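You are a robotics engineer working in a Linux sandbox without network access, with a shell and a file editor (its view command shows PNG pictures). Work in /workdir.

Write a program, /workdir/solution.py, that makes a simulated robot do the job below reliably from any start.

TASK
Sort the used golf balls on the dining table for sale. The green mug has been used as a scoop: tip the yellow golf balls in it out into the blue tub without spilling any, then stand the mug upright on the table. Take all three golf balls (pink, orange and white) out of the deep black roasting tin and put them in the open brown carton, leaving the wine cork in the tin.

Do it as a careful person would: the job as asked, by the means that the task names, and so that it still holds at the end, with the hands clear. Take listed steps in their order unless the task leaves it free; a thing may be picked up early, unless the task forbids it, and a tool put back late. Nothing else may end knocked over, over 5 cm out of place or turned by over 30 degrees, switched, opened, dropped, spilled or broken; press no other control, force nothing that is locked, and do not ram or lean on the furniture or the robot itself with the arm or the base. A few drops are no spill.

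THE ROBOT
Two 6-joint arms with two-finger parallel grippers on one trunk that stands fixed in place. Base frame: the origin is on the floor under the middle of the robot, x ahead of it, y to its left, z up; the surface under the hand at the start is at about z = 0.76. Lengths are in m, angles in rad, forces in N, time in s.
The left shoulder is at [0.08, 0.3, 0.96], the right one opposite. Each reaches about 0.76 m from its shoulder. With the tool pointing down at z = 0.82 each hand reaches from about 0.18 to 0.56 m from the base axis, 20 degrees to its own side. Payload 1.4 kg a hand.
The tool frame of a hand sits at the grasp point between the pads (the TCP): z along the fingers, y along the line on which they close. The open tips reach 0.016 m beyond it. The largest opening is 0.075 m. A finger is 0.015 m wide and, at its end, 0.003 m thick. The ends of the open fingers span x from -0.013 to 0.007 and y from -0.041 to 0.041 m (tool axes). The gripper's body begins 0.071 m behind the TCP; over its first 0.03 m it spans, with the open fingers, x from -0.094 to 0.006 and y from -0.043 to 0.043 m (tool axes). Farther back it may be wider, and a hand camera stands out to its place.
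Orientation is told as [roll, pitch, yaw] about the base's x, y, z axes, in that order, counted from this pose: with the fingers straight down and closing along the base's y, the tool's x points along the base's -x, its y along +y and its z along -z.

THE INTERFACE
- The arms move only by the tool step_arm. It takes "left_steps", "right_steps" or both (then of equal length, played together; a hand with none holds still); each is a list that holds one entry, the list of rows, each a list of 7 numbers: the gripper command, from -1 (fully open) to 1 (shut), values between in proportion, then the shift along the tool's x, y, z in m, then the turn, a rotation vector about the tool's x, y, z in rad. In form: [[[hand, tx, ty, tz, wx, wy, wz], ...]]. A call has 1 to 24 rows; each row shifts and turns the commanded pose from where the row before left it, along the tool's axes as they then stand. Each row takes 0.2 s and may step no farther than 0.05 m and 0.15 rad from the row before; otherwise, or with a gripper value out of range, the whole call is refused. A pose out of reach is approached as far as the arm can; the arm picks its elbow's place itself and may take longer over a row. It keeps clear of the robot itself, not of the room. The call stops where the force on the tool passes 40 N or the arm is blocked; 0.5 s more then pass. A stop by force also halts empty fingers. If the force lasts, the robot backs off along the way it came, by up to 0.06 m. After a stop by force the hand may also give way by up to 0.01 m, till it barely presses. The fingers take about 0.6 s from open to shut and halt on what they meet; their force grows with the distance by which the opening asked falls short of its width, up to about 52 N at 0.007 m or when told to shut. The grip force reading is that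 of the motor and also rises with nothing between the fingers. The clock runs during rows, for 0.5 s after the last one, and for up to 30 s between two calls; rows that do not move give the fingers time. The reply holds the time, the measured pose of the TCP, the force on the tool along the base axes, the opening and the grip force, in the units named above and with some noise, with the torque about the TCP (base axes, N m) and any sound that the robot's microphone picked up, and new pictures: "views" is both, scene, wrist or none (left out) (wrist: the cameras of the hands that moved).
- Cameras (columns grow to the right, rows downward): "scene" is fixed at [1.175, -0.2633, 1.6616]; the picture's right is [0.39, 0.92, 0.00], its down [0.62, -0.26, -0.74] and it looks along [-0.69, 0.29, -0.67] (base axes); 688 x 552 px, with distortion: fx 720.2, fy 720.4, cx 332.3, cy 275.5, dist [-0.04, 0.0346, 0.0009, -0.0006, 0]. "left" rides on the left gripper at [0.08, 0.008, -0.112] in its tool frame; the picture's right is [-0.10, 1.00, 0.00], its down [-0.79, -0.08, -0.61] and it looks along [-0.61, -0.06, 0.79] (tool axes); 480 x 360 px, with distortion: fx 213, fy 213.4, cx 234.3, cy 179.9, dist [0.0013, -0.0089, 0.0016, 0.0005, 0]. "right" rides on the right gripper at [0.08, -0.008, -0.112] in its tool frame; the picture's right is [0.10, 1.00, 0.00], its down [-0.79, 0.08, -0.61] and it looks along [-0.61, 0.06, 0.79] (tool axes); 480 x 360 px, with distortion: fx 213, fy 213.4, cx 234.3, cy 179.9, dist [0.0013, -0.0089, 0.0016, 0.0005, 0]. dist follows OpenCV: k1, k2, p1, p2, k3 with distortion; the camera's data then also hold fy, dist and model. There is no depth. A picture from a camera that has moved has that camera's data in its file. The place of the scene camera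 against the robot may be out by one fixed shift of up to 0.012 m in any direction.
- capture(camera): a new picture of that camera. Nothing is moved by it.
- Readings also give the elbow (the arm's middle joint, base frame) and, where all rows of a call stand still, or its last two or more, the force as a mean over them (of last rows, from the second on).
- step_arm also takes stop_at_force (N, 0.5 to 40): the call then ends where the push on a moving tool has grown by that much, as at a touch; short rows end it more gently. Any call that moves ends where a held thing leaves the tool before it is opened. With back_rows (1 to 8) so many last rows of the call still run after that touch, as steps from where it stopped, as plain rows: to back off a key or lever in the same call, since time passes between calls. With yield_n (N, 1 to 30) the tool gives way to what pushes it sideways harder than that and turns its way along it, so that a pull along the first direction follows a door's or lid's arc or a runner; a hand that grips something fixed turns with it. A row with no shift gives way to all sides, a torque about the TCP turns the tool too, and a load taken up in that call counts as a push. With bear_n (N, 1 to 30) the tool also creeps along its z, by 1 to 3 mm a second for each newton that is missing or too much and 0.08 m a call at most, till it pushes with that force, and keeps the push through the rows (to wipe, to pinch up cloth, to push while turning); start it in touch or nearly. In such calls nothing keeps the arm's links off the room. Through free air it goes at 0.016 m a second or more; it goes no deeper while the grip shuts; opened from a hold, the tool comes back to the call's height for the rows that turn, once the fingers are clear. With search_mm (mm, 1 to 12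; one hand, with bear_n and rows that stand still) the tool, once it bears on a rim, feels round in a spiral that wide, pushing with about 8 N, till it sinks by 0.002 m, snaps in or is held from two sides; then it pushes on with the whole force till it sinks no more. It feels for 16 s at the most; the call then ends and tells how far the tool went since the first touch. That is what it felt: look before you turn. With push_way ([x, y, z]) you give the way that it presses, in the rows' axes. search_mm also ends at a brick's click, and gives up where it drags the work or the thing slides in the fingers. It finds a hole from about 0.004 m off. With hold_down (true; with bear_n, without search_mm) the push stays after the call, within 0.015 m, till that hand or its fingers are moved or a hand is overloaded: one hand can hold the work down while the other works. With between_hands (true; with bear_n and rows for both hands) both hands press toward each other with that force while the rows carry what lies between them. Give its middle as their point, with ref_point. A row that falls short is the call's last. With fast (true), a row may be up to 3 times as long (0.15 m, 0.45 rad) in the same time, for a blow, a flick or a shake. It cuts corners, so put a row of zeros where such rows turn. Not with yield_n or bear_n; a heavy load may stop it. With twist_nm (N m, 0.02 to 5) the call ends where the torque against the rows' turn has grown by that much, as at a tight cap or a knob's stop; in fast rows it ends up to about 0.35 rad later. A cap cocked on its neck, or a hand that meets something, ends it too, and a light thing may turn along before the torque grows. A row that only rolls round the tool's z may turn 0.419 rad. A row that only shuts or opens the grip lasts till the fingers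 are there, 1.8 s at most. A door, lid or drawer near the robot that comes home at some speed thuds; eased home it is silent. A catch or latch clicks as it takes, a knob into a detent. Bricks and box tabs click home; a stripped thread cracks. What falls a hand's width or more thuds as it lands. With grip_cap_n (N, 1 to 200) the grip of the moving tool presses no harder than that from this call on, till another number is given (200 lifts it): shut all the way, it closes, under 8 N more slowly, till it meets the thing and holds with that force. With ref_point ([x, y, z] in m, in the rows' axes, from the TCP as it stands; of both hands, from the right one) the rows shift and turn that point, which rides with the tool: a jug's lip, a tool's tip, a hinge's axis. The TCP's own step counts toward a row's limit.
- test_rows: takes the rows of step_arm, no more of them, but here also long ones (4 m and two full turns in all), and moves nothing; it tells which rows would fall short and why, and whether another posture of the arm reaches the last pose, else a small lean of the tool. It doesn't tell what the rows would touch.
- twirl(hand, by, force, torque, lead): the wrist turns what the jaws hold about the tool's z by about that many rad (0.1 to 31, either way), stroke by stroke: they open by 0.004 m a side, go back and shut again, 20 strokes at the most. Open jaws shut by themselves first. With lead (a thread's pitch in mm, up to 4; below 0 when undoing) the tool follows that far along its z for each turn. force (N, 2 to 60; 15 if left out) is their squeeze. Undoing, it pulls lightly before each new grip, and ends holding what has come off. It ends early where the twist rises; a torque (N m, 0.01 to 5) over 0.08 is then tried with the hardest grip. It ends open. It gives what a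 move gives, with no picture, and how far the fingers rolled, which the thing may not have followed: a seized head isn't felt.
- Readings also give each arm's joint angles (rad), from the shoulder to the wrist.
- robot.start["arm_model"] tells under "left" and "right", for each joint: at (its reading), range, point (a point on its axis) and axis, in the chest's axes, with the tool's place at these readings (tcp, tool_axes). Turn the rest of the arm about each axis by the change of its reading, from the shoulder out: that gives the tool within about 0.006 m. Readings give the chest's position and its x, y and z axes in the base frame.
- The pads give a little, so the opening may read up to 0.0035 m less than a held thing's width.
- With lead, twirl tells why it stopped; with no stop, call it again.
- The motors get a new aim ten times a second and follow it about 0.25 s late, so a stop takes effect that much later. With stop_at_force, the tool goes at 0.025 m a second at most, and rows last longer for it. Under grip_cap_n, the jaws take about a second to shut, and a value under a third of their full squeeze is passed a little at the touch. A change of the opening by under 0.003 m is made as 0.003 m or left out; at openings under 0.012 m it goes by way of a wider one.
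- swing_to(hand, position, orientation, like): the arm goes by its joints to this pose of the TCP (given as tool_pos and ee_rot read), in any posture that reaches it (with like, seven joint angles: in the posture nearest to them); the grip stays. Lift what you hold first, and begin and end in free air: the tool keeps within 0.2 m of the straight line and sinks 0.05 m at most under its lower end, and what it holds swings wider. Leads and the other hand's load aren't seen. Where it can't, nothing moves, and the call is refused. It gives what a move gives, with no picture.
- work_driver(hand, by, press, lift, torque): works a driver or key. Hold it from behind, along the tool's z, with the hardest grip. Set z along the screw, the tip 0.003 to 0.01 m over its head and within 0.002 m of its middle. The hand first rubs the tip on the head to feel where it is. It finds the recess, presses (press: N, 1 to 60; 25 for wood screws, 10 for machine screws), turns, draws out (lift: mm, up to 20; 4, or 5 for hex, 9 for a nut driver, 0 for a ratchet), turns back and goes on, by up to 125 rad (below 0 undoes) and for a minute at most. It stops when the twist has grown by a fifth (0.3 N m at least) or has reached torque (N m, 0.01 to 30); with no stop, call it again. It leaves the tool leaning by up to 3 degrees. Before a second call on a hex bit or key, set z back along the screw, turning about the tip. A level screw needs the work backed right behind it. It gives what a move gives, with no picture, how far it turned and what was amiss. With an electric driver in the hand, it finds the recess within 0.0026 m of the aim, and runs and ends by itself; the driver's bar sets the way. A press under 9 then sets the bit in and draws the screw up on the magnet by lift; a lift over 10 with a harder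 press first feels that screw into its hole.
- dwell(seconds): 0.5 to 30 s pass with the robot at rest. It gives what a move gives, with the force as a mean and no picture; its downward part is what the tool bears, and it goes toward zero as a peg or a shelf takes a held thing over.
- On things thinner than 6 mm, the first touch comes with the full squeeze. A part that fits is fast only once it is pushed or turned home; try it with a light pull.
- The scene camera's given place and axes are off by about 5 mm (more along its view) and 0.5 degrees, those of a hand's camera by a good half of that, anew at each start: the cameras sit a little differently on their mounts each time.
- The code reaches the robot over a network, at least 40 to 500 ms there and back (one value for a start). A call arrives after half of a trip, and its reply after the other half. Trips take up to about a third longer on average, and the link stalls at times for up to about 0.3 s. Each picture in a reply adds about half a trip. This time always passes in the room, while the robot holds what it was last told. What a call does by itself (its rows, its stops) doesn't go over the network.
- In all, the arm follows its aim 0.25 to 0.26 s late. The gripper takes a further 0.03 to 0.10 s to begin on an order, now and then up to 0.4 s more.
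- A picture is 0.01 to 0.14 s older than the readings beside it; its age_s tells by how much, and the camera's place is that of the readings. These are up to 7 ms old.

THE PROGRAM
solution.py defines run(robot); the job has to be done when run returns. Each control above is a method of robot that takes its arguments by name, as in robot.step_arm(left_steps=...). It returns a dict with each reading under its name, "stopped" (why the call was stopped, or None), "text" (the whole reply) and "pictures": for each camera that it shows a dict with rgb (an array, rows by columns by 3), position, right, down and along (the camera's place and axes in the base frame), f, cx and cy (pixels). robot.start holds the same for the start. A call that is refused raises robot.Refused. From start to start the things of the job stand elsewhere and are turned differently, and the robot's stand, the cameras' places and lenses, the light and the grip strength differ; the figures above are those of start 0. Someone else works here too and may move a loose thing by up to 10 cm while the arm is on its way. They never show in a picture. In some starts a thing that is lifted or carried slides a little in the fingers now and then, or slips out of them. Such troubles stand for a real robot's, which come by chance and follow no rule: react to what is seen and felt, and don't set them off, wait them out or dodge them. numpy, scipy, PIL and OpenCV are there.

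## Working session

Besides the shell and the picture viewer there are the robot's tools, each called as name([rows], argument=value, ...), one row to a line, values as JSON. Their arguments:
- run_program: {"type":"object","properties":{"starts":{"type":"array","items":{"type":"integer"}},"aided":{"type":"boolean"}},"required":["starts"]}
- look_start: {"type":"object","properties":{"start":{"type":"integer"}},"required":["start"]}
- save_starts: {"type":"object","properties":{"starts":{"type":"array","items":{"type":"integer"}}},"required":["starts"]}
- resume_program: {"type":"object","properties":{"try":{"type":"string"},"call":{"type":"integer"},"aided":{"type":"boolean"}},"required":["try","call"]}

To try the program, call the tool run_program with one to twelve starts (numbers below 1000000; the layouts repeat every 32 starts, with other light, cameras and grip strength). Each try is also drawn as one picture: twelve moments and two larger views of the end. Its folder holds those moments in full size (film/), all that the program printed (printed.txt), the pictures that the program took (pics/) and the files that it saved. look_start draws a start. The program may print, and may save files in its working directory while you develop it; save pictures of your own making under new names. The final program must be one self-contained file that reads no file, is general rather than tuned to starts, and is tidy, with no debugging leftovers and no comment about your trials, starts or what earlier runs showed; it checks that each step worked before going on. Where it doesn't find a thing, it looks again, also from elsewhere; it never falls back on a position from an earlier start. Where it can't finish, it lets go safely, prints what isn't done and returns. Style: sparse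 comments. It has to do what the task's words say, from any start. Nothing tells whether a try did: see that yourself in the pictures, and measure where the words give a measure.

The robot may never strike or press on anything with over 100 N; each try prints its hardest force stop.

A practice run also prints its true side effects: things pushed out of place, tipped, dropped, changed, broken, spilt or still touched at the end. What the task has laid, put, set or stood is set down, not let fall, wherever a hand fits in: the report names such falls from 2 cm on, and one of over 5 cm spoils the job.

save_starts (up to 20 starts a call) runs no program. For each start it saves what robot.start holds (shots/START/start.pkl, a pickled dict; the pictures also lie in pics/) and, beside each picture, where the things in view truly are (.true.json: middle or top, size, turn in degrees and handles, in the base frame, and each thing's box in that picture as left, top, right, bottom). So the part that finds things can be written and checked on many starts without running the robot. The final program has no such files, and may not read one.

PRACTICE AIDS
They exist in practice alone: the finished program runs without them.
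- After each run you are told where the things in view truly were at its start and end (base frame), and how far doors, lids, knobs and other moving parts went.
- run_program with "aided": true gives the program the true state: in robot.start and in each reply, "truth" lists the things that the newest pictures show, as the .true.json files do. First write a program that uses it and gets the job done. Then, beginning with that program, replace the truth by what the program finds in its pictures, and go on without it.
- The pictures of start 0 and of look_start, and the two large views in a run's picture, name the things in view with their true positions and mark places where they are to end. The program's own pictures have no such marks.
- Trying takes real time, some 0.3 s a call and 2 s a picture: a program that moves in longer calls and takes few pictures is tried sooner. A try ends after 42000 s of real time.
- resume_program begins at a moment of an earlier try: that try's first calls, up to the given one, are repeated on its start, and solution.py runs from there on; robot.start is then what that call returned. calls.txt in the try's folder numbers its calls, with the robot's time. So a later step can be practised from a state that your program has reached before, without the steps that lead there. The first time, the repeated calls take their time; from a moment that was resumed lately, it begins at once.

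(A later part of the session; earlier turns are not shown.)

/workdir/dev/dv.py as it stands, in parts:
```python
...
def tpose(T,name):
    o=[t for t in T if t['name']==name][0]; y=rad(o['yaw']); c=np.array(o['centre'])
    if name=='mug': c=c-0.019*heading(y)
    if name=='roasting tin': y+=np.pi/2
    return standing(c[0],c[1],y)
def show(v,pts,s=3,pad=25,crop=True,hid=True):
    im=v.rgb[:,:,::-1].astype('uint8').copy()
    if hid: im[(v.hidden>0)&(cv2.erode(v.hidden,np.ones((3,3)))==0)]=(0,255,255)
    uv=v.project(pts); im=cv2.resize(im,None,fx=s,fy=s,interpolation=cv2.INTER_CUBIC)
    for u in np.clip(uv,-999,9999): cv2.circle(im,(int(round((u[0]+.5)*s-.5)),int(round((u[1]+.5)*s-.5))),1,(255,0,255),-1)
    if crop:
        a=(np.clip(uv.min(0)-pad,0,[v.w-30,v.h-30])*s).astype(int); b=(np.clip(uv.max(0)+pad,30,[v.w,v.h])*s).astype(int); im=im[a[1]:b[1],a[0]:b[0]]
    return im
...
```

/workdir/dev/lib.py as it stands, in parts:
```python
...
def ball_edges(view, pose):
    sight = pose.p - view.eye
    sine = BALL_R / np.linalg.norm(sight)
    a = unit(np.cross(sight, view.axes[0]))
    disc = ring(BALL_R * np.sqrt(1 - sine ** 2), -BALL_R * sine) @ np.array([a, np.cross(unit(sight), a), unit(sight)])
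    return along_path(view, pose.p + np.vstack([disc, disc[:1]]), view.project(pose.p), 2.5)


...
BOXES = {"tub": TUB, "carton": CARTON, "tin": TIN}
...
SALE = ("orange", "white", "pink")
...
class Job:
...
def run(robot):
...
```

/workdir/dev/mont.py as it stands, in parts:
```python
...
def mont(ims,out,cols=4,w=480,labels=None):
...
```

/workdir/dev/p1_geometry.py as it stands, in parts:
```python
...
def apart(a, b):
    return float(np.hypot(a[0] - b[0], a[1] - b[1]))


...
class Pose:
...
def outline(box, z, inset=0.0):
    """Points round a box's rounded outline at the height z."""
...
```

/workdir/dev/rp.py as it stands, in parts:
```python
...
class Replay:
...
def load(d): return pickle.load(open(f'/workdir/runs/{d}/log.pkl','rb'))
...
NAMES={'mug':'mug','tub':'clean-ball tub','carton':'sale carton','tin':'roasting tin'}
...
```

run_program(starts=[15,29,102,109,112,113,400002,231119,30006,70001,194816,14], aided=true)

```text
start 15: the program ran to its end; ended at 233 s after 143 calls; force stops 0; side effects: none; picture: runs/021_start15/film.png
truly, at the start (base frame, m): mug middle [0.548, -0.333, 0.807], turned 176.0 degrees; clean-ball tub middle [0.595, -0.151, 0.782], turned -89.0 degrees; muddy golf ball middle [0.57, -0.322, 0.788], turned -81.0 degrees; golf ball middle [0.562, -0.347, 0.822], turned 16.0 degrees; dining table top [0.54, -0.081, 0.76], turned -94.0 degrees; muddy golf ball middle [0.486, 0.124, 0.785], turned -94.0 degrees; sale carton middle [0.459, -0.155, 0.782], turned -94.0 degrees; muddy golf ball middle [0.626, 0.113, 0.785], turned -94.0 degrees; muddy golf ball middle [0.556, 0.118, 0.785], turned -94.0 degrees; roasting tin middle [0.553, 0.118, 0.797], turned -94.0 degrees; monoxide detector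 test button middle [0.732, 0.191, 0.797], slid to -0.0 (shut 0.0, open 0.003); muddy golf ball middle [0.758, 0.359, 0.784], turned -9.0 degrees; wine cork middle [0.661, 0.045, 0.786], turned -94.0 degrees; monoxide detector middle [0.767, 0.217, 0.777], turned -94.0 degrees; vacuum sealer start button middle [0.676, -0.684, 0.882], slid to -0.0 (shut 0.0, open 0.003); vacuum sealer stop button middle [0.671, -0.743, 0.882], slid to -0.0 (shut 0.0, open 0.003)
truly, at the end (base frame, m): mug middle [0.546, -0.337, 0.807], turned 179.0 degrees; clean-ball tub middle [0.595, -0.147, 0.782], turned -89.0 degrees; muddy golf ball middle [0.597, -0.154, 0.785], turned 87.0 degrees; golf ball middle [0.597, -0.111, 0.785], turned 121.0 degrees; dining table top [0.54, -0.081, 0.76], turned -94.0 degrees; muddy golf ball middle [0.477, -0.181, 0.785], turned -111.0 degrees; sale carton middle [0.459, -0.155, 0.782], turned -94.0 degrees; muddy golf ball middle [0.446, -0.152, 0.785], turned -83.0 degrees; muddy golf ball middle [0.482, -0.128, 0.785], turned -75.0 degrees; roasting tin middle [0.553, 0.118, 0.797], turned -94.0 degrees
truly, parts that move: monoxide detector test button slides from 0 (shut) to 3 (open) mm: -0 at the start, -0 to -0 on the way, -0 at the end; vacuum sealer start button slides from 0 (shut) to 3 (open) mm: -0 at the start, -0 to -0 on the way, -0 at the end; vacuum sealer stop button slides from 0 (shut) to 3 (open) mm: -0 at the start, -0 to -0 on the way, -0 at the end; label printer balls button slides from 0 (shut) to 3 (open) mm: -0 at the start, -0 to -0 on the way, -0 at the end; label printer wine button slides from 0 (shut) to 3 (open) mm: -0 at the start, -0 to -0 on the way, -0 at the end; label printer power switch turns from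 -9 (shut) to 9 (open) degrees: -9 at the start, -9 to -9 on the way, -9 at the end; label printer freezer button slides from 0 (shut) to 3 (open) mm: -0 at the start, -0 to -0 on the way, -0 at the end; battery tester contact slider slides from 0 (shut) to 10 (open) mm: 0 at the start, 0 to 0 on the way, 0 at the end
the orange ball is not to be found
Done.
calls 144 real 517 {'step_arm': 437, 'capture': 63}

start 29: the program ran to its end; ended at 196 s after 109 calls; force stops 0; side effects: none; picture: runs/021_start29/film.png
truly, at the start (base frame, m): mug middle [0.54, -0.172, 0.807], turned -174.0 degrees; clean-ball tub middle [0.553, 0.035, 0.782], turned -80.0 degrees; muddy golf ball middle [0.56, -0.158, 0.788], turned -71.0 degrees; golf ball middle [0.556, -0.184, 0.822], turned 26.0 degrees; dining table top [0.488, 0.074, 0.76], turned -84.0 degrees; muddy golf ball middle [0.399, 0.266, 0.785], turned -84.0 degrees; sale carton middle [0.422, -0.013, 0.782], turned -84.0 degrees; muddy golf ball middle [0.538, 0.28, 0.785], turned -84.0 degrees; muddy golf ball middle [0.468, 0.273, 0.785], turned -84.0 degrees; roasting tin middle [0.465, 0.272, 0.797], turned -84.0 degrees; wine cork middle [0.584, 0.219, 0.786], turned -84.0 degrees; monoxide detector test button middle [0.629, 0.375, 0.797], slid to -0.0 (shut 0.0, open 0.003); monoxide detector middle [0.658, 0.407, 0.777], turned -84.0 degrees; battery tester middle [0.665, 0.261, 0.777], turned -84.0 degrees; battery tester contact slider middle [0.687, 0.229, 0.801], slid to 0.0 (shut 0.0, open 0.01); monoxide detector battery flap middle [0.685, 0.41, 0.798], turned to -0.0 degrees (shut 0.0, open 120.0)
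truly, at the end (base frame, m): mug middle [0.539, -0.174, 0.807], turned -172.0 degrees; clean-ball tub middle [0.551, 0.038, 0.782], turned -80.0 degrees; muddy golf ball middle [0.595, 0.006, 0.785], turned 63.0 degrees; golf ball middle [0.526, 0.004, 0.785], turned -115.0 degrees; dining table top [0.488, 0.074, 0.76], turned -84.0 degrees; muddy golf ball middle [0.442, -0.033, 0.785], turned -93.0 degrees; sale carton middle [0.422, -0.013, 0.782], turned -84.0 degrees; muddy golf ball middle [0.404, -0.006, 0.785], turned -81.0 degrees; muddy golf ball middle [0.44, 0.019, 0.785], turned -90.0 degrees; roasting tin middle [0.465, 0.272, 0.797], turned -84.0 degrees; monoxide detector test button middle [0.629, 0.375, 0.797], slid to -0.0 (shut 0.0, open 0.003); wine cork middle [0.584, 0.219, 0.786], turned -84.0 degrees; muddy golf ball middle [0.625, 0.546, 0.784], turned 1.0 degrees; monoxide detector middle [0.658, 0.407, 0.777], turned -84.0 degrees; monoxide detector battery flap middle [0.685, 0.41, 0.798], turned to -0.0 degrees (shut 0.0, open 120.0); battery tester middle [0.665, 0.261, 0.777], turned -84.0 degrees
truly, parts that move: monoxide detector test button slides from 0 (shut) to 3 (open) mm: -0 at the start, -0 to -0 on the way, -0 at the end; battery tester contact slider slides from 0 (shut) to 10 (open) mm: 0 at the start, 0 to 0 on the way, 0 at the end; monoxide detector battery flap turns from 0 (shut) to 120 (open) degrees: -0 at the start, -0 to -0 on the way, -0 at the end; vacuum sealer start button slides from 0 (shut) to 3 (open) mm: -0 at the start, -0 to -0 on the way, -0 at the end; label printer balls button slides from 0 (shut) to 3 (open) mm: -0 at the start, -0 to -0 on the way, -0 at the end; label printer wine button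 slides from 0 (shut) to 3 (open) mm: -0 at the start, -0 to -0 on the way, -0 at the end; label printer power switch turns from -9 (shut) to 9 (open) degrees: -9 at the start, -9 to -9 on the way, -9 at the end; label printer freezer button slides from 0 (shut) to 3 (open) mm: -0 at the start, -0 to -0 on the way, -0 at the end
Done.
calls 110 real 458 {'step_arm': 377, 'capture': 59}

start 102: the program ran to its end; ended at 231 s after 121 calls; force stops 0; side effects: none; picture: runs/021_start102/film.png
truly, at the start (base frame, m): mug middle [0.504, -0.33, 0.807], turned 174.0 degrees; clean-ball tub middle [0.555, -0.135, 0.782], turned 89.0 degrees; golf ball middle [0.518, -0.345, 0.822], turned 15.0 degrees; dining table top [0.502, -0.079, 0.76], turned -96.0 degrees; muddy golf ball middle [0.453, 0.127, 0.785], turned -96.0 degrees; sale carton middle [0.42, -0.151, 0.782], turned -96.0 degrees; muddy golf ball middle [0.592, 0.113, 0.785], turned -96.0 degrees; muddy golf ball middle [0.522, 0.12, 0.785], turned -96.0 degrees; roasting tin middle [0.519, 0.121, 0.797], turned -96.0 degrees; monoxide detector test button middle [0.7, 0.189, 0.797], slid to -0.0 (shut 0.0, open 0.003); vacuum sealer start button middle [0.624, -0.684, 0.882], slid to -0.0 (shut 0.0, open 0.003); muddy golf ball middle [0.73, 0.357, 0.784], turned -10.0 degrees; monoxide detector middle [0.735, 0.215, 0.777], turned -96.0 degrees; wine cork middle [0.625, 0.045, 0.786], turned -96.0 degrees; vacuum sealer stop button middle [0.618, -0.744, 0.882], slid to -0.0 (shut 0.0, open 0.003); monoxide detector battery flap middle [0.762, 0.212, 0.798], turned to -0.0 degrees (shut 0.0, open 120.0)
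truly, at the end (base frame, m): mug middle [0.499, -0.331, 0.807], turned 177.0 degrees; clean-ball tub middle [0.555, -0.132, 0.782], turned 89.0 degrees; muddy golf ball middle [0.57, -0.141, 0.785], turned -102.0 degrees; golf ball middle [0.558, -0.092, 0.785], turned -122.0 degrees; dining table top [0.502, -0.079, 0.76], turned -96.0 degrees; muddy golf ball middle [0.434, -0.184, 0.785], turned -108.0 degrees; sale carton middle [0.42, -0.151, 0.782], turned -96.0 degrees; muddy golf ball middle [0.407, -0.143, 0.785], turned -84.0 degrees; muddy golf ball middle [0.447, -0.126, 0.785], turned -93.0 degrees; roasting tin middle [0.519, 0.121, 0.797], turned -96.0 degrees; food pouch middle [0.69, -0.409, 0.767]
truly, parts that move: monoxide detector test button slides from 0 (shut) to 3 (open) mm: -0 at the start, -0 to -0 on the way, -0 at the end; vacuum sealer start button slides from 0 (shut) to 3 (open) mm: -0 at the start, -0 to -0 on the way, -0 at the end; vacuum sealer stop button slides from 0 (shut) to 3 (open) mm: -0 at the start, -0 to -0 on the way, -0 at the end; monoxide detector battery flap turns from 0 (shut) to 120 (open) degrees: -0 at the start, -0 to -0 on the way, -0 at the end; label printer balls button slides from 0 (shut) to 3 (open) mm: -0 at the start, -0 to -0 on the way, -0 at the end; label printer wine button slides from 0 (shut) to 3 (open) mm: -0 at the start, -0 to -0 on the way, -0 at the end; label printer power switch turns from -9 (shut) to 9 (open) degrees: -9 at the start, -9 to -9 on the way, -9 at the end; label printer freezer button slides from 0 (shut) to 3 (open) mm: -0 at the start, -0 to -0 on the way, -0 at the end
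Done.
calls 122 real 525 {'step_arm': 426, 'capture': 74}

start 109: the program ran to its end; ended at 196 s after 121 calls; force stops 0; side effects: none; picture: runs/021_start109/film.png
truly, at the start (base frame, m): mug middle [0.498, -0.311, 0.807], turned 175.0 degrees; clean-ball tub middle [0.537, -0.144, 0.782], turned -95.0 degrees; muddy golf ball middle [0.52, -0.301, 0.788], turned -82.0 degrees; golf ball middle [0.512, -0.326, 0.822], turned 15.0 degrees; dining table top [0.495, -0.06, 0.76], turned -95.0 degrees; muddy golf ball middle [0.444, 0.146, 0.785], turned -95.0 degrees; sale carton middle [0.405, -0.098, 0.782], turned 87.0 degrees; muddy golf ball middle [0.583, 0.133, 0.785], turned -95.0 degrees; muddy golf ball middle [0.514, 0.139, 0.785], turned -95.0 degrees; roasting tin middle [0.511, 0.14, 0.797], turned -95.0 degrees; monoxide detector test button middle [0.691, 0.209, 0.797], slid to -0.0 (shut 0.0, open 0.003); vacuum sealer start button middle [0.621, -0.664, 0.882], slid to -0.0 (shut 0.0, open 0.003); wine cork middle [0.617, 0.064, 0.786], turned -95.0 degrees; monoxide detector middle [0.726, 0.235, 0.777], turned -95.0 degrees; vacuum sealer stop button middle [0.615, -0.724, 0.882], slid to -0.0 (shut 0.0, open 0.003); muddy golf ball middle [0.72, 0.377, 0.784], turned -10.0 degrees
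truly, at the end (base frame, m): mug middle [0.495, -0.314, 0.807], turned 178.0 degrees; clean-ball tub middle [0.537, -0.142, 0.782], turned -95.0 degrees; muddy golf ball middle [0.56, -0.152, 0.785], turned -63.0 degrees; golf ball middle [0.497, -0.133, 0.785], turned -23.0 degrees; dining table top [0.495, -0.06, 0.76], turned -95.0 degrees; muddy golf ball middle [0.427, -0.072, 0.785], turned -96.0 degrees; sale carton middle [0.405, -0.098, 0.782], turned 87.0 degrees; muddy golf ball middle [0.386, -0.108, 0.785], turned -85.0 degrees; muddy golf ball middle [0.426, -0.124, 0.785], turned -97.0 degrees; roasting tin middle [0.511, 0.14, 0.797], turned -95.0 degrees; vacuum sealer start button middle [0.621, -0.664, 0.882], slid to -0.0 (shut 0.0, open 0.003); food pouch middle [0.685, -0.389, 0.767]
truly, parts that move: monoxide detector test button slides from 0 (shut) to 3 (open) mm: -0 at the start, -0 to -0 on the way, -0 at the end; vacuum sealer start button slides from 0 (shut) to 3 (open) mm: -0 at the start, -0 to -0 on the way, -0 at the end; vacuum sealer stop button slides from 0 (shut) to 3 (open) mm: -0 at the start, -0 to -0 on the way, -0 at the end; label printer balls button slides from 0 (shut) to 3 (open) mm: -0 at the start, -0 to -0 on the way, -0 at the end; label printer wine button slides from 0 (shut) to 3 (open) mm: -0 at the start, -0 to -0 on the way, -0 at the end; label printer power switch turns from -9 (shut) to 9 (open) degrees: -9 at the start, -9 to -9 on the way, -9 at the end; label printer freezer button slides from 0 (shut) to 3 (open) mm: -0 at the start, -0 to -0 on the way, -0 at the end; battery tester contact slider slides from 0 (shut) to 10 (open) mm: 0 at the start, 0 to 0 on the way, 0 at the end
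Done.
calls 122 real 441 {'step_arm': 370, 'capture': 52}

start 112: the program ran to its end; ended at 211 s after 137 calls; force stops 0; side effects: none; picture: runs/021_start112/film.png
truly, at the start (base frame, m): mug middle [0.542, -0.208, 0.807], turned -178.0 degrees; clean-ball tub middle [0.567, 0.023, 0.782], turned -89.0 degrees; muddy golf ball middle [0.563, -0.195, 0.788], turned -75.0 degrees; golf ball middle [0.557, -0.22, 0.822], turned 22.0 degrees; dining table top [0.508, 0.041, 0.76], turned -88.0 degrees; muddy golf ball middle [0.433, 0.239, 0.785], turned -88.0 degrees; sale carton middle [0.436, -0.041, 0.782], turned -88.0 degrees; muddy golf ball middle [0.573, 0.243, 0.785], turned -88.0 degrees; muddy golf ball middle [0.503, 0.241, 0.785], turned -88.0 degrees; roasting tin middle [0.5, 0.241, 0.797], turned -88.0 degrees; wine cork middle [0.615, 0.179, 0.786], turned -88.0 degrees; monoxide detector test button middle [0.671, 0.332, 0.797], slid to -0.0 (shut 0.0, open 0.003); monoxide detector middle [0.702, 0.362, 0.777], turned -88.0 degrees; battery tester middle [0.699, 0.215, 0.777], turned -88.0 degrees; monoxide detector battery flap middle [0.729, 0.362, 0.798], turned to -0.0 degrees (shut 0.0, open 120.0); battery tester contact slider middle [0.718, 0.181, 0.801], slid to 0.0 (shut 0.0, open 0.01)
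truly, at the end (base frame, m): mug middle [0.542, -0.213, 0.807], turned -176.0 degrees; clean-ball tub middle [0.566, 0.028, 0.782], turned -88.0 degrees; muddy golf ball middle [0.606, 0.006, 0.785], turned 12.0 degrees; golf ball middle [0.529, 0.032, 0.785], turned 169.0 degrees; dining table top [0.508, 0.041, 0.76], turned -88.0 degrees; muddy golf ball middle [0.457, -0.015, 0.785], turned -92.0 degrees; sale carton middle [0.436, -0.041, 0.782], turned -88.0 degrees; muddy golf ball middle [0.419, -0.034, 0.785], turned -81.0 degrees; muddy golf ball middle [0.456, -0.066, 0.785], turned -79.0 degrees; roasting tin middle [0.5, 0.241, 0.797], turned -88.0 degrees; monoxide detector test button middle [0.671, 0.332, 0.797], slid to -0.0 (shut 0.0, open 0.003); wine cork middle [0.615, 0.179, 0.786], turned -88.0 degrees; muddy golf ball middle [0.679, 0.502, 0.784], turned -3.0 degrees; monoxide detector middle [0.702, 0.362, 0.777], turned -88.0 degrees
truly, parts that move: monoxide detector test button slides from 0 (shut) to 3 (open) mm: -0 at the start, -0 to -0 on the way, -0 at the end; monoxide detector battery flap turns from 0 (shut) to 120 (open) degrees: -0 at the start, -0 to -0 on the way, -0 at the end; battery tester contact slider slides from 0 (shut) to 10 (open) mm: 0 at the start, 0 to 0 on the way, 0 at the end; vacuum sealer start button slides from 0 (shut) to 3 (open) mm: -0 at the start, -0 to -0 on the way, -0 at the end; vacuum sealer stop button slides from 0 (shut) to 3 (open) mm: -0 at the start, -0 to -0 on the way, -0 at the end; label printer balls button slides from 0 (shut) to 3 (open) mm: -0 at the start, -0 to -0 on the way, -0 at the end; label printer wine button slides from 0 (shut) to 3 (open) mm: -0 at the start, -0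 to -0 on the way, -0 at the end; label printer power switch turns from -9 (shut) to 9 (open) degrees: -9 at the start, -9 to -9 on the way, -9 at the end
Not done: getting the yellow balls into the tub (the yellow ball is not to be found)
calls 138 real 468 {'step_arm': 392, 'capture': 52}

start 113: the program ran to its end; ended at 275 s after 141 calls; force stops 0; side effects: none; picture: runs/021_start113/film.png
truly, at the start (base frame, m): mug middle [0.524, -0.192, 0.807], turned -177.0 degrees; clean-ball tub middle [0.549, -0.037, 0.782], turned 95.0 degrees; muddy golf ball middle [0.544, -0.179, 0.788], turned -74.0 degrees; golf ball middle [0.539, -0.204, 0.822], turned 23.0 degrees; dining table top [0.484, 0.056, 0.76], turned -87.0 degrees; muddy golf ball middle [0.404, 0.253, 0.785], turned -87.0 degrees; sale carton middle [0.399, 0.036, 0.782], turned -87.0 degrees; muddy golf ball middle [0.544, 0.26, 0.785], turned -87.0 degrees; muddy golf ball middle [0.474, 0.256, 0.785], turned -87.0 degrees; roasting tin middle [0.471, 0.256, 0.797], turned -87.0 degrees; wine cork middle [0.587, 0.197, 0.786], turned -87.0 degrees; monoxide detector test button middle [0.64, 0.35, 0.797], slid to -0.0 (shut 0.0, open 0.003); monoxide detector middle [0.671, 0.381, 0.777], turned -87.0 degrees; battery tester middle [0.671, 0.235, 0.777], turned -87.0 degrees; battery tester contact slider middle [0.69, 0.201, 0.801], slid to 0.0 (shut 0.0, open 0.01); monoxide detector battery flap middle [0.698, 0.382, 0.798], turned to -0.0 degrees (shut 0.0, open 120.0)
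truly, at the end (base frame, m): mug middle [0.523, -0.197, 0.807], turned -177.0 degrees; clean-ball tub middle [0.548, -0.035, 0.782], turned 95.0 degrees; muddy golf ball middle [0.572, 0.008, 0.785], turned 54.0 degrees; golf ball middle [0.504, 0.002, 0.785], turned -1.0 degrees; dining table top [0.484, 0.056, 0.76], turned -87.0 degrees; muddy golf ball middle [0.417, 0.063, 0.785], turned -88.0 degrees; sale carton middle [0.399, 0.036, 0.782], turned -87.0 degrees; muddy golf ball middle [0.381, 0.036, 0.785], turned -77.0 degrees; muddy golf ball middle [0.421, 0.011, 0.785], turned -90.0 degrees; roasting tin middle [0.471, 0.256, 0.797], turned -87.0 degrees; monoxide detector test button middle [0.64, 0.35, 0.797], slid to -0.0 (shut 0.0, open 0.003); wine cork middle [0.587, 0.197, 0.786], turned -87.0 degrees; muddy golf ball middle [0.644, 0.521, 0.784], turned -2.0 degrees; monoxide detector middle [0.671, 0.381, 0.777], turned -87.0 degrees; monoxide detector battery flap middle [0.698, 0.382, 0.798], turned to -0.0 degrees (shut 0.0, open 120.0)
truly, parts that move: monoxide detector test button slides from 0 (shut) to 3 (open) mm: -0 at the start, -0 to -0 on the way, -0 at the end; battery tester contact slider slides from 0 (shut) to 10 (open) mm: 0 at the start, 0 to 0 on the way, 0 at the end; monoxide detector battery flap turns from 0 (shut) to 120 (open) degrees: -0 at the start, -0 to -0 on the way, -0 at the end; vacuum sealer start button slides from 0 (shut) to 3 (open) mm: -0 at the start, -0 to -0 on the way, -0 at the end; vacuum sealer stop button slides from 0 (shut) to 3 (open) mm: -0 at the start, -0 to -0 on the way, -0 at the end; label printer wine button slides from 0 (shut) to 3 (open) mm: -0 at the start, -0 to -0 on the way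, -0 at the end; label printer freezer button slides from 0 (shut) to 3 (open) mm: -0 at the start, -0 to -0 on the way, -0 at the end; label printer balls button slides from 0 (shut) to 3 (open) mm: -0 at the start, -0 to -0 on the way, -0 at the end
Not done: getting the yellow balls into the tub (the yellow ball is not to be found)
calls 142 real 590 {'step_arm': 481, 'capture': 87}

start 400002: the program ran to its end; ended at 235 s after 124 calls; force stops 0; side effects: none; picture: runs/021_start400002/film.png
truly, at the start (base frame, m): mug middle [0.586, -0.249, 0.807], turned -179.0 degrees; clean-ball tub middle [0.619, -0.077, 0.782], turned -94.0 degrees; golf ball middle [0.601, -0.262, 0.822], turned 22.0 degrees; dining table top [0.555, 0.0, 0.76], turned -89.0 degrees; muddy golf ball middle [0.481, 0.199, 0.785], turned -89.0 degrees; sale carton middle [0.481, -0.081, 0.782], turned -89.0 degrees; muddy golf ball middle [0.621, 0.201, 0.785], turned -89.0 degrees; muddy golf ball middle [0.551, 0.2, 0.785], turned -89.0 degrees; roasting tin middle [0.548, 0.2, 0.797], turned -89.0 degrees; wine cork middle [0.662, 0.137, 0.786], turned -89.0 degrees; monoxide detector test button middle [0.72, 0.289, 0.797], slid to -0.0 (shut 0.0, open 0.003); monoxide detector middle [0.752, 0.319, 0.777], turned -89.0 degrees; muddy golf ball middle [0.73, 0.459, 0.784], turned -4.0 degrees; battery tester middle [0.747, 0.172, 0.777], turned -89.0 degrees; monoxide detector battery flap middle [0.779, 0.319, 0.798], turned to -0.0 degrees (shut 0.0, open 120.0); food pouch middle [0.78, -0.306, 0.767]
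truly, at the end (base frame, m): mug middle [0.584, -0.255, 0.807], turned -175.0 degrees; clean-ball tub middle [0.618, -0.075, 0.782], turned -93.0 degrees; muddy golf ball middle [0.63, -0.04, 0.785], turned -58.0 degrees; golf ball middle [0.58, -0.056, 0.785], turned -93.0 degrees; dining table top [0.555, 0.0, 0.76], turned -89.0 degrees; muddy golf ball middle [0.503, -0.116, 0.785], turned -108.0 degrees; sale carton middle [0.481, -0.081, 0.782], turned -89.0 degrees; muddy golf ball middle [0.466, -0.079, 0.785], turned -78.0 degrees; muddy golf ball middle [0.501, -0.055, 0.785], turned -87.0 degrees; roasting tin middle [0.548, 0.2, 0.797], turned -89.0 degrees
truly, parts that move: monoxide detector test button slides from 0 (shut) to 3 (open) mm: -0 at the start, -0 to -0 on the way, -0 at the end; monoxide detector battery flap turns from 0 (shut) to 120 (open) degrees: -0 at the start, -0 to -0 on the way, -0 at the end; vacuum sealer start button slides from 0 (shut) to 3 (open) mm: -0 at the start, -0 to -0 on the way, -0 at the end; label printer balls button slides from 0 (shut) to 3 (open) mm: -0 at the start, -0 to -0 on the way, -0 at the end; label printer wine button slides from 0 (shut) to 3 (open) mm: -0 at the start, -0 to -0 on the way, -0 at the end; label printer freezer button slides from 0 (shut) to 3 (open) mm: -0 at the start, -0 to -0 on the way, -0 at the end; label printer power switch turns from -9 (shut) to 9 (open) degrees: -9 at the start, -9 to -9 on the way, -9 at the end; battery tester contact slider slides from 0 (shut) to 10 (open) mm: 0 at the start, 0 to 0 on the way, 0 at the end
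Done.
calls 125 real 532 {'step_arm': 435, 'capture': 74}

start 231119: the program ran to its end; ended at 214 s after 137 calls; force stops 0; side effects: none; picture: runs/021_start231119/film.png
truly, at the start (base frame, m): mug middle [0.548, -0.333, 0.807], turned 176.0 degrees; clean-ball tub middle [0.595, -0.151, 0.782], turned -89.0 degrees; muddy golf ball middle [0.57, -0.322, 0.788], turned -81.0 degrees; golf ball middle [0.562, -0.347, 0.822], turned 16.0 degrees; dining table top [0.54, -0.081, 0.76], turned -94.0 degrees; muddy golf ball middle [0.486, 0.124, 0.785], turned -94.0 degrees; sale carton middle [0.459, -0.155, 0.782], turned -94.0 degrees; muddy golf ball middle [0.626, 0.113, 0.785], turned -94.0 degrees; muddy golf ball middle [0.556, 0.118, 0.785], turned -94.0 degrees; roasting tin middle [0.553, 0.118, 0.797], turned -94.0 degrees; monoxide detector test button middle [0.732, 0.191, 0.797], slid to -0.0 (shut 0.0, open 0.003); wine cork middle [0.661, 0.045, 0.786], turned -94.0 degrees; muddy golf ball middle [0.758, 0.359, 0.784], turned -9.0 degrees; monoxide detector middle [0.767, 0.217, 0.777], turned -94.0 degrees; vacuum sealer start button middle [0.676, -0.684, 0.882], slid to -0.0 (shut 0.0, open 0.003); vacuum sealer stop button middle [0.671, -0.743, 0.882], slid to -0.0 (shut 0.0, open 0.003)
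truly, at the end (base frame, m): mug middle [0.55, -0.336, 0.807], turned 179.0 degrees; clean-ball tub middle [0.595, -0.149, 0.782], turned -90.0 degrees; muddy golf ball middle [0.612, -0.109, 0.785], turned -131.0 degrees; golf ball middle [0.555, -0.111, 0.785], turned -56.0 degrees; dining table top [0.54, -0.081, 0.76], turned -94.0 degrees; muddy golf ball middle [0.479, -0.206, 0.785], turned -126.0 degrees; sale carton middle [0.462, -0.16, 0.782], turned -95.0 degrees; muddy golf ball middle [0.46, -0.165, 0.785], turned -81.0 degrees; muddy golf ball middle [0.487, -0.128, 0.785], turned -100.0 degrees; roasting tin middle [0.553, 0.118, 0.797], turned -94.0 degrees
truly, parts that move: monoxide detector test button slides from 0 (shut) to 3 (open) mm: -0 at the start, -0 to -0 on the way, -0 at the end; vacuum sealer start button slides from 0 (shut) to 3 (open) mm: -0 at the start, -0 to -0 on the way, -0 at the end; vacuum sealer stop button slides from 0 (shut) to 3 (open) mm: -0 at the start, -0 to -0 on the way, -0 at the end; label printer balls button slides from 0 (shut) to 3 (open) mm: -0 at the start, -0 to -0 on the way, -0 at the end; label printer wine button slides from 0 (shut) to 3 (open) mm: -0 at the start, -0 to -0 on the way, -0 at the end; label printer power switch turns from -9 (shut) to 9 (open) degrees: -9 at the start, -9 to -9 on the way, -9 at the end; label printer freezer button slides from 0 (shut) to 3 (open) mm: -0 at the start, -0 to -0 on the way, -0 at the end; battery tester contact slider slides from 0 (shut) to 10 (open) mm: 0 at the start, 0 to 0 on the way, 0 at the end
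Done.
calls 138 real 495 {'step_arm': 416, 'capture': 55}

start 30006: the program ran to its end; ended at 349 s after 221 calls; force stops 0; side effects: none; picture: runs/021_start30006/film.png
truly, at the start (base frame, m): mug middle [0.59, -0.206, 0.807], turned -175.0 degrees; clean-ball tub middle [0.597, 0.019, 0.782], turned 9.0 degrees; muddy golf ball middle [0.609, -0.192, 0.788], turned -71.0 degrees; golf ball middle [0.606, -0.218, 0.822], turned 26.0 degrees; dining table top [0.539, 0.04, 0.76], turned -85.0 degrees; muddy golf ball middle [0.451, 0.233, 0.785], turned -85.0 degrees; sale carton middle [0.472, -0.046, 0.782], turned -85.0 degrees; muddy golf ball middle [0.59, 0.246, 0.785], turned -85.0 degrees; muddy golf ball middle [0.52, 0.24, 0.785], turned -85.0 degrees; roasting tin middle [0.517, 0.239, 0.797], turned -85.0 degrees; wine cork middle [0.636, 0.185, 0.786], turned -85.0 degrees; monoxide detector test button middle [0.682, 0.341, 0.797], slid to -0.0 (shut 0.0, open 0.003); monoxide detector middle [0.711, 0.373, 0.777], turned -85.0 degrees; battery tester middle [0.717, 0.227, 0.777], turned -85.0 degrees; monoxide detector battery flap middle [0.738, 0.376, 0.798], turned to -0.0 degrees (shut 0.0, open 120.0); battery tester contact slider middle [0.739, 0.194, 0.801], slid to 0.0 (shut 0.0, open 0.01)
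truly, at the end (base frame, m): mug middle [0.582, -0.213, 0.807], turned 169.0 degrees; clean-ball tub middle [0.596, 0.021, 0.782], turned 10.0 degrees; muddy golf ball middle [0.634, -0.001, 0.785], turned 23.0 degrees; golf ball middle [0.592, 0.007, 0.785], turned 33.0 degrees; dining table top [0.539, 0.04, 0.76], turned -85.0 degrees; muddy golf ball middle [0.499, -0.079, 0.785], turned -91.0 degrees; sale carton middle [0.472, -0.046, 0.782], turned -85.0 degrees; muddy golf ball middle [0.457, -0.063, 0.785], turned -80.0 degrees; muddy golf ball middle [0.488, -0.02, 0.785], turned -85.0 degrees; roasting tin middle [0.517, 0.239, 0.797], turned -85.0 degrees; monoxide detector test button middle [0.682, 0.341, 0.797], slid to -0.0 (shut 0.0, open 0.003); wine cork middle [0.636, 0.185, 0.786], turned -85.0 degrees; muddy golf ball middle [0.679, 0.512, 0.784], turned 1.0 degrees; monoxide detector middle [0.711, 0.373, 0.777], turned -85.0 degrees; monoxide detector battery flap middle [0.738, 0.376, 0.798], turned to -0.0 degrees (shut 0.0, open 120.0)
truly, parts that move: monoxide detector test button slides from 0 (shut) to 3 (open) mm: -0 at the start, -0 to -0 on the way, -0 at the end; monoxide detector battery flap turns from 0 (shut) to 120 (open) degrees: -0 at the start, -0 to -0 on the way, -0 at the end; battery tester contact slider slides from 0 (shut) to 10 (open) mm: 0 at the start, 0 to 0 on the way, 0 at the end; vacuum sealer start button slides from 0 (shut) to 3 (open) mm: -0 at the start, -0 to -0 on the way, -0 at the end; label printer balls button slides from 0 (shut) to 3 (open) mm: -0 at the start, -0 to -0 on the way, -0 at the end; label printer wine button slides from 0 (shut) to 3 (open) mm: -0 at the start, -0 to -0 on the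 way, -0 at the end; label printer freezer button slides from 0 (shut) to 3 (open) mm: -0 at the start, -0 to -0 on the way, -0 at the end; label printer power switch turns from -9 (shut) to 9 (open) degrees: -9 at the start, -9 to -9 on the way, -9 at the end
the mug has slid too far down
the tub is not where it was
the mug has slid too far down
Done.
calls 222 real 838 {'step_arm': 692, 'capture': 116}

start 70001: the program ran to its end; ended at 192 s after 118 calls; force stops 0; side effects: none; picture: runs/021_start70001/film.png
truly, at the start (base frame, m): mug middle [0.524, -0.192, 0.807], turned -177.0 degrees; clean-ball tub middle [0.549, -0.037, 0.782], turned 95.0 degrees; golf ball middle [0.539, -0.204, 0.822], turned 23.0 degrees; dining table top [0.484, 0.056, 0.76], turned -87.0 degrees; muddy golf ball middle [0.404, 0.253, 0.785], turned -87.0 degrees; sale carton middle [0.399, 0.036, 0.782], turned -87.0 degrees; muddy golf ball middle [0.544, 0.26, 0.785], turned -87.0 degrees; muddy golf ball middle [0.474, 0.256, 0.785], turned -87.0 degrees; roasting tin middle [0.471, 0.256, 0.797], turned -87.0 degrees; wine cork middle [0.587, 0.197, 0.786], turned -87.0 degrees; monoxide detector test button middle [0.64, 0.35, 0.797], slid to -0.0 (shut 0.0, open 0.003); monoxide detector middle [0.671, 0.381, 0.777], turned -87.0 degrees; battery tester middle [0.671, 0.235, 0.777], turned -87.0 degrees; battery tester contact slider middle [0.69, 0.201, 0.801], slid to 0.0 (shut 0.0, open 0.01); monoxide detector battery flap middle [0.698, 0.382, 0.798], turned to -0.0 degrees (shut 0.0, open 120.0); pound coin middle [0.666, 0.125, 0.765], turned -145.0 degrees
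truly, at the end (base frame, m): mug middle [0.525, -0.197, 0.807], turned -174.0 degrees; clean-ball tub middle [0.548, -0.032, 0.782], turned 96.0 degrees; muddy golf ball middle [0.585, -0.064, 0.785], turned -90.0 degrees; golf ball middle [0.519, -0.073, 0.785], turned -178.0 degrees; dining table top [0.484, 0.056, 0.76], turned -87.0 degrees; muddy golf ball middle [0.418, 0.083, 0.785], turned -92.0 degrees; sale carton middle [0.399, 0.036, 0.782], turned -87.0 degrees; muddy golf ball middle [0.381, 0.054, 0.785], turned -76.0 degrees; muddy golf ball middle [0.42, 0.012, 0.785], turned -76.0 degrees; roasting tin middle [0.471, 0.256, 0.797], turned -87.0 degrees; monoxide detector test button middle [0.64, 0.35, 0.797], slid to -0.0 (shut 0.0, open 0.003); wine cork middle [0.587, 0.197, 0.786], turned -87.0 degrees; monoxide detector middle [0.671, 0.381, 0.777], turned -87.0 degrees; muddy golf ball middle [0.644, 0.521, 0.784], turned -2.0 degrees; monoxide detector battery flap middle [0.698, 0.382, 0.798], turned to -0.0 degrees (shut 0.0, open 120.0); battery tester middle [0.671, 0.235, 0.777], turned -87.0 degrees
truly, parts that move: monoxide detector test button slides from 0 (shut) to 3 (open) mm: -0 at the start, -0 to -0 on the way, -0 at the end; battery tester contact slider slides from 0 (shut) to 10 (open) mm: 0 at the start, 0 to 0 on the way, 0 at the end; monoxide detector battery flap turns from 0 (shut) to 120 (open) degrees: -0 at the start, -0 to -0 on the way, -0 at the end; vacuum sealer start button slides from 0 (shut) to 3 (open) mm: -0 at the start, -0 to -0 on the way, -0 at the end; vacuum sealer stop button slides from 0 (shut) to 3 (open) mm: -0 at the start, -0 to -0 on the way, -0 at the end; label printer balls button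 slides from 0 (shut) to 3 (open) mm: -0 at the start, -0 to -0 on the way, -0 at the end; label printer wine button slides from 0 (shut) to 3 (open) mm: -0 at the start, -0 to -0 on the way, -0 at the end; label printer freezer button slides from 0 (shut) to 3 (open) mm: -0 at the start, -0 to -0 on the way, -0 at the end
Done.
calls 119 real 463 {'step_arm': 378, 'capture': 53}

start 194816: the program ran to its end; ended at 178 s after 109 calls; force stops 0; side effects: none; picture: runs/021_start194816/film.png
truly, at the start (base frame, m): mug middle [0.522, -0.235, 0.807], turned 180.0 degrees; clean-ball tub middle [0.572, 0.028, 0.782], turned 173.0 degrees; muddy golf ball middle [0.543, -0.222, 0.788], turned -77.0 degrees; golf ball middle [0.537, -0.248, 0.822], turned 21.0 degrees; dining table top [0.496, 0.015, 0.76], turned -90.0 degrees; muddy golf ball middle [0.426, 0.215, 0.785], turned -90.0 degrees; sale carton middle [0.421, -0.065, 0.782], turned -90.0 degrees; muddy golf ball middle [0.566, 0.215, 0.785], turned -90.0 degrees; muddy golf ball middle [0.496, 0.215, 0.785], turned -90.0 degrees; roasting tin middle [0.493, 0.215, 0.797], turned -90.0 degrees; wine cork middle [0.606, 0.15, 0.786], turned -90.0 degrees; monoxide detector test button middle [0.666, 0.301, 0.797], slid to -0.0 (shut 0.0, open 0.003); monoxide detector middle [0.699, 0.33, 0.777], turned -90.0 degrees; battery tester middle [0.691, 0.184, 0.777], turned -90.0 degrees; food pouch middle [0.715, -0.295, 0.767]; monoxide detector battery flap middle [0.726, 0.33, 0.798], turned to -0.0 degrees (shut 0.0, open 120.0)
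truly, at the end (base frame, m): mug middle [0.52, -0.237, 0.807], turned -177.0 degrees; clean-ball tub middle [0.571, 0.031, 0.782], turned 173.0 degrees; muddy golf ball middle [0.612, 0.039, 0.785], turned 31.0 degrees; golf ball middle [0.534, 0.068, 0.785], turned -88.0 degrees; dining table top [0.496, 0.015, 0.76], turned -90.0 degrees; muddy golf ball middle [0.443, -0.099, 0.785], turned -101.0 degrees; sale carton middle [0.421, -0.065, 0.782], turned -90.0 degrees; muddy golf ball middle [0.404, -0.077, 0.785], turned -83.0 degrees; muddy golf ball middle [0.44, -0.039, 0.785], turned -93.0 degrees; roasting tin middle [0.493, 0.215, 0.797], turned -90.0 degrees; monoxide detector test button middle [0.666, 0.301, 0.797], slid to -0.0 (shut 0.0, open 0.003); vacuum sealer start button middle [0.677, -0.575, 0.882], slid to -0.0 (shut 0.0, open 0.003); wine cork middle [0.606, 0.15, 0.786], turned -90.0 degrees; muddy golf ball middle [0.68, 0.471, 0.784], turned -5.0 degrees; monoxide detector middle [0.699, 0.33, 0.777], turned -90.0 degrees; vacuum sealer stop button middle [0.677, -0.635, 0.882], slid to -0.0 (shut 0.0, open 0.003)
truly, parts that move: monoxide detector test button slides from 0 (shut) to 3 (open) mm: -0 at the start, -0 to -0 on the way, -0 at the end; monoxide detector battery flap turns from 0 (shut) to 120 (open) degrees: -0 at the start, -0 to -0 on the way, -0 at the end; vacuum sealer start button slides from 0 (shut) to 3 (open) mm: -0 at the start, -0 to -0 on the way, -0 at the end; label printer balls button slides from 0 (shut) to 3 (open) mm: -0 at the start, -0 to -0 on the way, -0 at the end; label printer wine button slides from 0 (shut) to 3 (open) mm: -0 at the start, -0 to -0 on the way, -0 at the end; label printer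 power switch turns from -9 (shut) to 9 (open) degrees: -9 at the start, -9 to -9 on the way, -9 at the end; label printer freezer button slides from 0 (shut) to 3 (open) mm: -0 at the start, -0 to -0 on the way, -0 at the end; vacuum sealer stop button slides from 0 (shut) to 3 (open) mm: -0 at the start, -0 to -0 on the way, -0 at the end
Done.
calls 110 real 416 {'step_arm': 345, 'capture': 51}

start 14: the program ran to its end; ended at 200 s after 127 calls; force stops 0; side effects: none; picture: runs/021_start14/film.png
truly, at the start (base frame, m): mug middle [0.496, -0.308, 0.807], turned 176.0 degrees; clean-ball tub middle [0.531, -0.14, 0.782], turned -94.0 degrees; golf ball middle [0.51, -0.322, 0.822], turned 17.0 degrees; dining table top [0.486, -0.057, 0.76], turned -94.0 degrees; muddy golf ball middle [0.43, 0.147, 0.785], turned -94.0 degrees; sale carton middle [0.393, -0.11, 0.782], turned 87.0 degrees; muddy golf ball middle [0.57, 0.138, 0.785], turned -94.0 degrees; muddy golf ball middle [0.5, 0.143, 0.785], turned -94.0 degrees; roasting tin middle [0.497, 0.143, 0.797], turned -94.0 degrees; monoxide detector test button middle [0.676, 0.217, 0.797], slid to -0.0 (shut 0.0, open 0.003); wine cork middle [0.605, 0.07, 0.786], turned -94.0 degrees; monoxide detector middle [0.71, 0.244, 0.777], turned -94.0 degrees; vacuum sealer start button middle [0.627, -0.658, 0.882], slid to -0.0 (shut 0.0, open 0.003); muddy golf ball middle [0.7, 0.386, 0.784], turned -9.0 degrees; vacuum sealer stop button middle [0.623, -0.718, 0.882], slid to -0.0 (shut 0.0, open 0.003); monoxide detector battery flap middle [0.737, 0.242, 0.798], turned to -0.0 degrees (shut 0.0, open 120.0)
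truly, at the end (base frame, m): mug middle [0.492, -0.311, 0.807], turned 180.0 degrees; clean-ball tub middle [0.531, -0.136, 0.782], turned -93.0 degrees; muddy golf ball middle [0.555, -0.178, 0.785], turned -62.0 degrees; golf ball middle [0.491, -0.173, 0.785], turned 168.0 degrees; dining table top [0.486, -0.057, 0.76], turned -94.0 degrees; muddy golf ball middle [0.413, -0.065, 0.785], turned -88.0 degrees; sale carton middle [0.393, -0.11, 0.782], turned 87.0 degrees; muddy golf ball middle [0.38, -0.112, 0.785], turned -83.0 degrees; muddy golf ball middle [0.417, -0.133, 0.785], turned -97.0 degrees; roasting tin middle [0.497, 0.143, 0.797], turned -94.0 degrees; vacuum sealer start button middle [0.627, -0.658, 0.882], slid to -0.0 (shut 0.0, open 0.003); muddy golf ball middle [0.7, 0.386, 0.784], turned -9.0 degrees; food pouch middle [0.684, -0.381, 0.767]; monoxide detector test button middle [0.676, 0.217, 0.797], slid to -0.0 (shut 0.0, open 0.003); vacuum sealer stop button middle [0.623, -0.718, 0.882], slid to -0.0 (shut 0.0, open 0.003)
truly, parts that move: monoxide detector test button slides from 0 (shut) to 3 (open) mm: -0 at the start, -0 to -0 on the way, -0 at the end; vacuum sealer start button slides from 0 (shut) to 3 (open) mm: -0 at the start, -0 to -0 on the way, -0 at the end; vacuum sealer stop button slides from 0 (shut) to 3 (open) mm: -0 at the start, -0 to -0 on the way, -0 at the end; monoxide detector battery flap turns from 0 (shut) to 120 (open) degrees: -0 at the start, -0 to -0 on the way, -0 at the end; label printer freezer button slides from 0 (shut) to 3 (open) mm: -0 at the start, -0 to -0 on the way, -0 at the end; label printer balls button slides from 0 (shut) to 3 (open) mm: -0 at the start, -0 to -0 on the way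, -0 at the end; label printer wine button slides from 0 (shut) to 3 (open) mm: -0 at the start, -0 to -0 on the way, -0 at the end; label printer power switch turns from -9 (shut) to 9 (open) degrees: -9 at the start, -9 to -9 on the way, -9 at the end
Not done: getting the yellow balls into the tub (the yellow ball is not to be found)
calls 128 real 448 {'step_arm': 379, 'capture': 53}
```

```bash
cd /workdir/dev; cat > t43.py <<'E'
# show note_balls results that miss a ball truly in the box
from rp import *
ims=[];labs=[]
for d in sys.argv[1:]:
    log=load(d); r=Replay(log); f=lib.Job.note_balls; li=lib.Job.look_into; flag=[0]
    def h(j,v,box,colours=SALE):
        o=f(j,v,box,colours)
        if v.tool is not None and box!='tin':
            n=sum(len(j.balls[c]) for c in o); m=tpose(r.truth,NAMES[box]); want=2 if box=='tub' else sum('golf' in t['name'] and apart(t['centre'],m.p)<.07 for t in r.truth)
            if ('yellow' in colours)==(box=='tub') and n<min(want,2 if box=='tub' else len(colours)):
                P=np.vstack([j.places[box]@outline(BOXES[box],BOXES[box][2]),*[ball_edges(v,Pose(p,np.eye(3)))[0] for c in o for p in j.balls[c]]])
                ims.append(show(v,P)); labs.append(f'{d[9:]} {r.i} {n}/{want} {"".join(c[0] for c in colours)}')
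        return o
    lib.Job.note_balls=h
    try: lib.run(r)
    except Done: pass
    lib.Job.note_balls=f
mont(ims,'m.png',4,400,labs)
E
python t43.py 021_start112 021_start113 021_start14 021_start15 021_start231119; python tm.py $(cd ../runs; ls -d 021*) | sed 's/ | [0-9]* lw 4[01].[0-9]//g'
```

```text
Not done: getting the yellow balls into the tub (the yellow ball is not to be found)
Not done: getting the yellow balls into the tub (the yellow ball is not to be found)
Not done: getting the yellow balls into the tub (the yellow ball is not to be found)
the orange ball is not to be found
Done.
Done.
## 021_start102 15 rw 8.5 | 18 mug 503 -334 825 177 1 | 20 mug 520 -253 822 147 2 | 22 rw 7.4 | 23 mug 561 -226 845 174 55 | 25 mug 557 -227 841 174 55 | 34 mug 517 -251 826 148 2 | 34 tub 555 -132 782 89 0 | 37 mug 499 -330 822 177 2 | 44 mug 499 -331 807 177 0
## 021_start109 15 rw 7.8 | 18 mug 500 -316 825 178 1 | 20 mug 513 -264 823 146 3 | 23 mug 544 -237 844 174 56 | 32 mug 512 -265 830 150 2 | 35 mug 500 -312 826 177 1 | 42 mug 495 -314 807 178 0
## 021_start112 19 rw 6.9 | 22 mug 543 -213 826 -173 2 | 24 mug 582 -89 831 152 3 | 29 mug 607 -60 850 -177 58 | 38 mug 576 -87 828 154 3 | 38 tub 566 28 782 -88 0 | 41 mug 543 -210 824 -176 0 | 48 mug 542 -213 807 -176 0
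## 021_start113 19 rw 7.2 | 22 mug 526 -190 821 -180 1 | 24 mug 532 -143 823 157 1 | 28 mug 575 -117 852 -174 58 | 30 rw 6.5 | 36 rw 5.7 | 37 mug 538 -138 822 146 9 | 41 mug 523 -191 824 -178 0 | 48 mug 523 -197 807 -177 0
## 021_start14 15 rw 7.4 | 18 mug 495 -313 827 -178 2 | 20 mug 506 -262 824 158 3 | 23 mug 539 -232 848 175 58 | 32 mug 508 -258 833 149 2 | 32 tub 531 -136 782 -93 0 | 35 mug 497 -311 825 180 0 | 42 mug 492 -311 807 180 0
## 021_start15 18 rw 7.6 | 21 mug 549 -337 822 180 2 | 23 mug 545 -265 831 154 3 | 25 rw 6.8 | 27 mug 582 -242 836 173 57 | 36 mug 545 -262 837 146 2 | 36 tub 595 -147 782 -89 0 | 39 mug 545 -335 820 178 1 | 46 mug 546 -337 807 179 0
## 021_start194816 19 rw 7.6 | 22 mug 524 -239 821 -177 1 | 24 mug 570 -86 830 162 2 | 27 mug 595 -56 855 -176 58 | 36 mug 567 -85 829 154 3 | 36 tub 571 31 782 173 0 | 39 mug 523 -235 826 -177 0 | 46 mug 520 -237 807 -177 0
## 021_start231119 20 rw 6.3 | 23 mug 542 -341 824 -174 2 | 25 mug 546 -267 833 156 2 | 29 mug 581 -242 846 177 58 | 38 mug 546 -263 837 157 2 | 41 mug 548 -335 822 178 1 | 48 mug 550 -336 807 179 0 | 134 carton 462 -160 782 -95 0
## 021_start29 16 rw 7.9 | 19 mug 541 -170 825 -177 1 | 21 mug 570 -73 843 142 2 | 24 mug 616 -31 849 -168 58 | 33 mug 568 -70 843 143 2 | 33 tub 551 38 782 -80 0 | 36 mug 541 -171 828 -172 0 | 43 mug 539 -174 807 -172 0
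## 021_start30006 18 rw 6.6 | 21 mug 593 -209 820 -174 2 | 23 mug 613 -86 843 139 2 | 28 mug 589 -208 826 -173 1 | 35 mug 589 -212 807 -172 0 | 51 rw 7.0 | 54 mug 591 -215 819 -170 1 | 56 mug 615 -85 833 138 1 | 61 mug 658 -46 844 -162 58 | 63 rw 5.8 | 64 mug 606 -87 834 139 5 | 68 mug 592 -207 831 169 1 | 75 mug 587 -209 807 168 0 | 89 rw 7.2 | 91 rw 3.3 | 92 mug 598 -215 809 171 7 | 94 mug 604 -93 825 140 3 | 99 mug 588 -208 829 167 1 | 106 mug 585 -213 807 166 0 | 120 rw 7.6 | 123 mug 585 -218 818 168 1 | 125 mug 611 -87 835 139 2 | 129 mug 666 -38 845 -164 58 | 138 mug 609 -83 841 138 3 | 141 mug 587 -212 830 168 1 | 148 mug 582 -213 807 169 0
## 021_start400002 23 rw 6.4 | 26 mug 588 -254 823 -175 1 | 28 mug 608 -190 824 140 2 | 31 mug 668 -166 852 -174 58 | 40 mug 606 -187 833 142 2 | 43 mug 589 -251 830 -176 1 | 50 mug 584 -255 807 -175 0
## 021_start70001 20 rw 6.9 | 23 mug 524 -198 825 -172 2 | 25 mug 531 -151 824 163 2 | 29 mug 563 -125 855 -172 58 | 38 mug 528 -150 826 165 2 | 38 tub 548 -32 782 96 0 | 41 mug 524 -196 824 -175 0 | 48 mug 525 -197 807 -174 0
```

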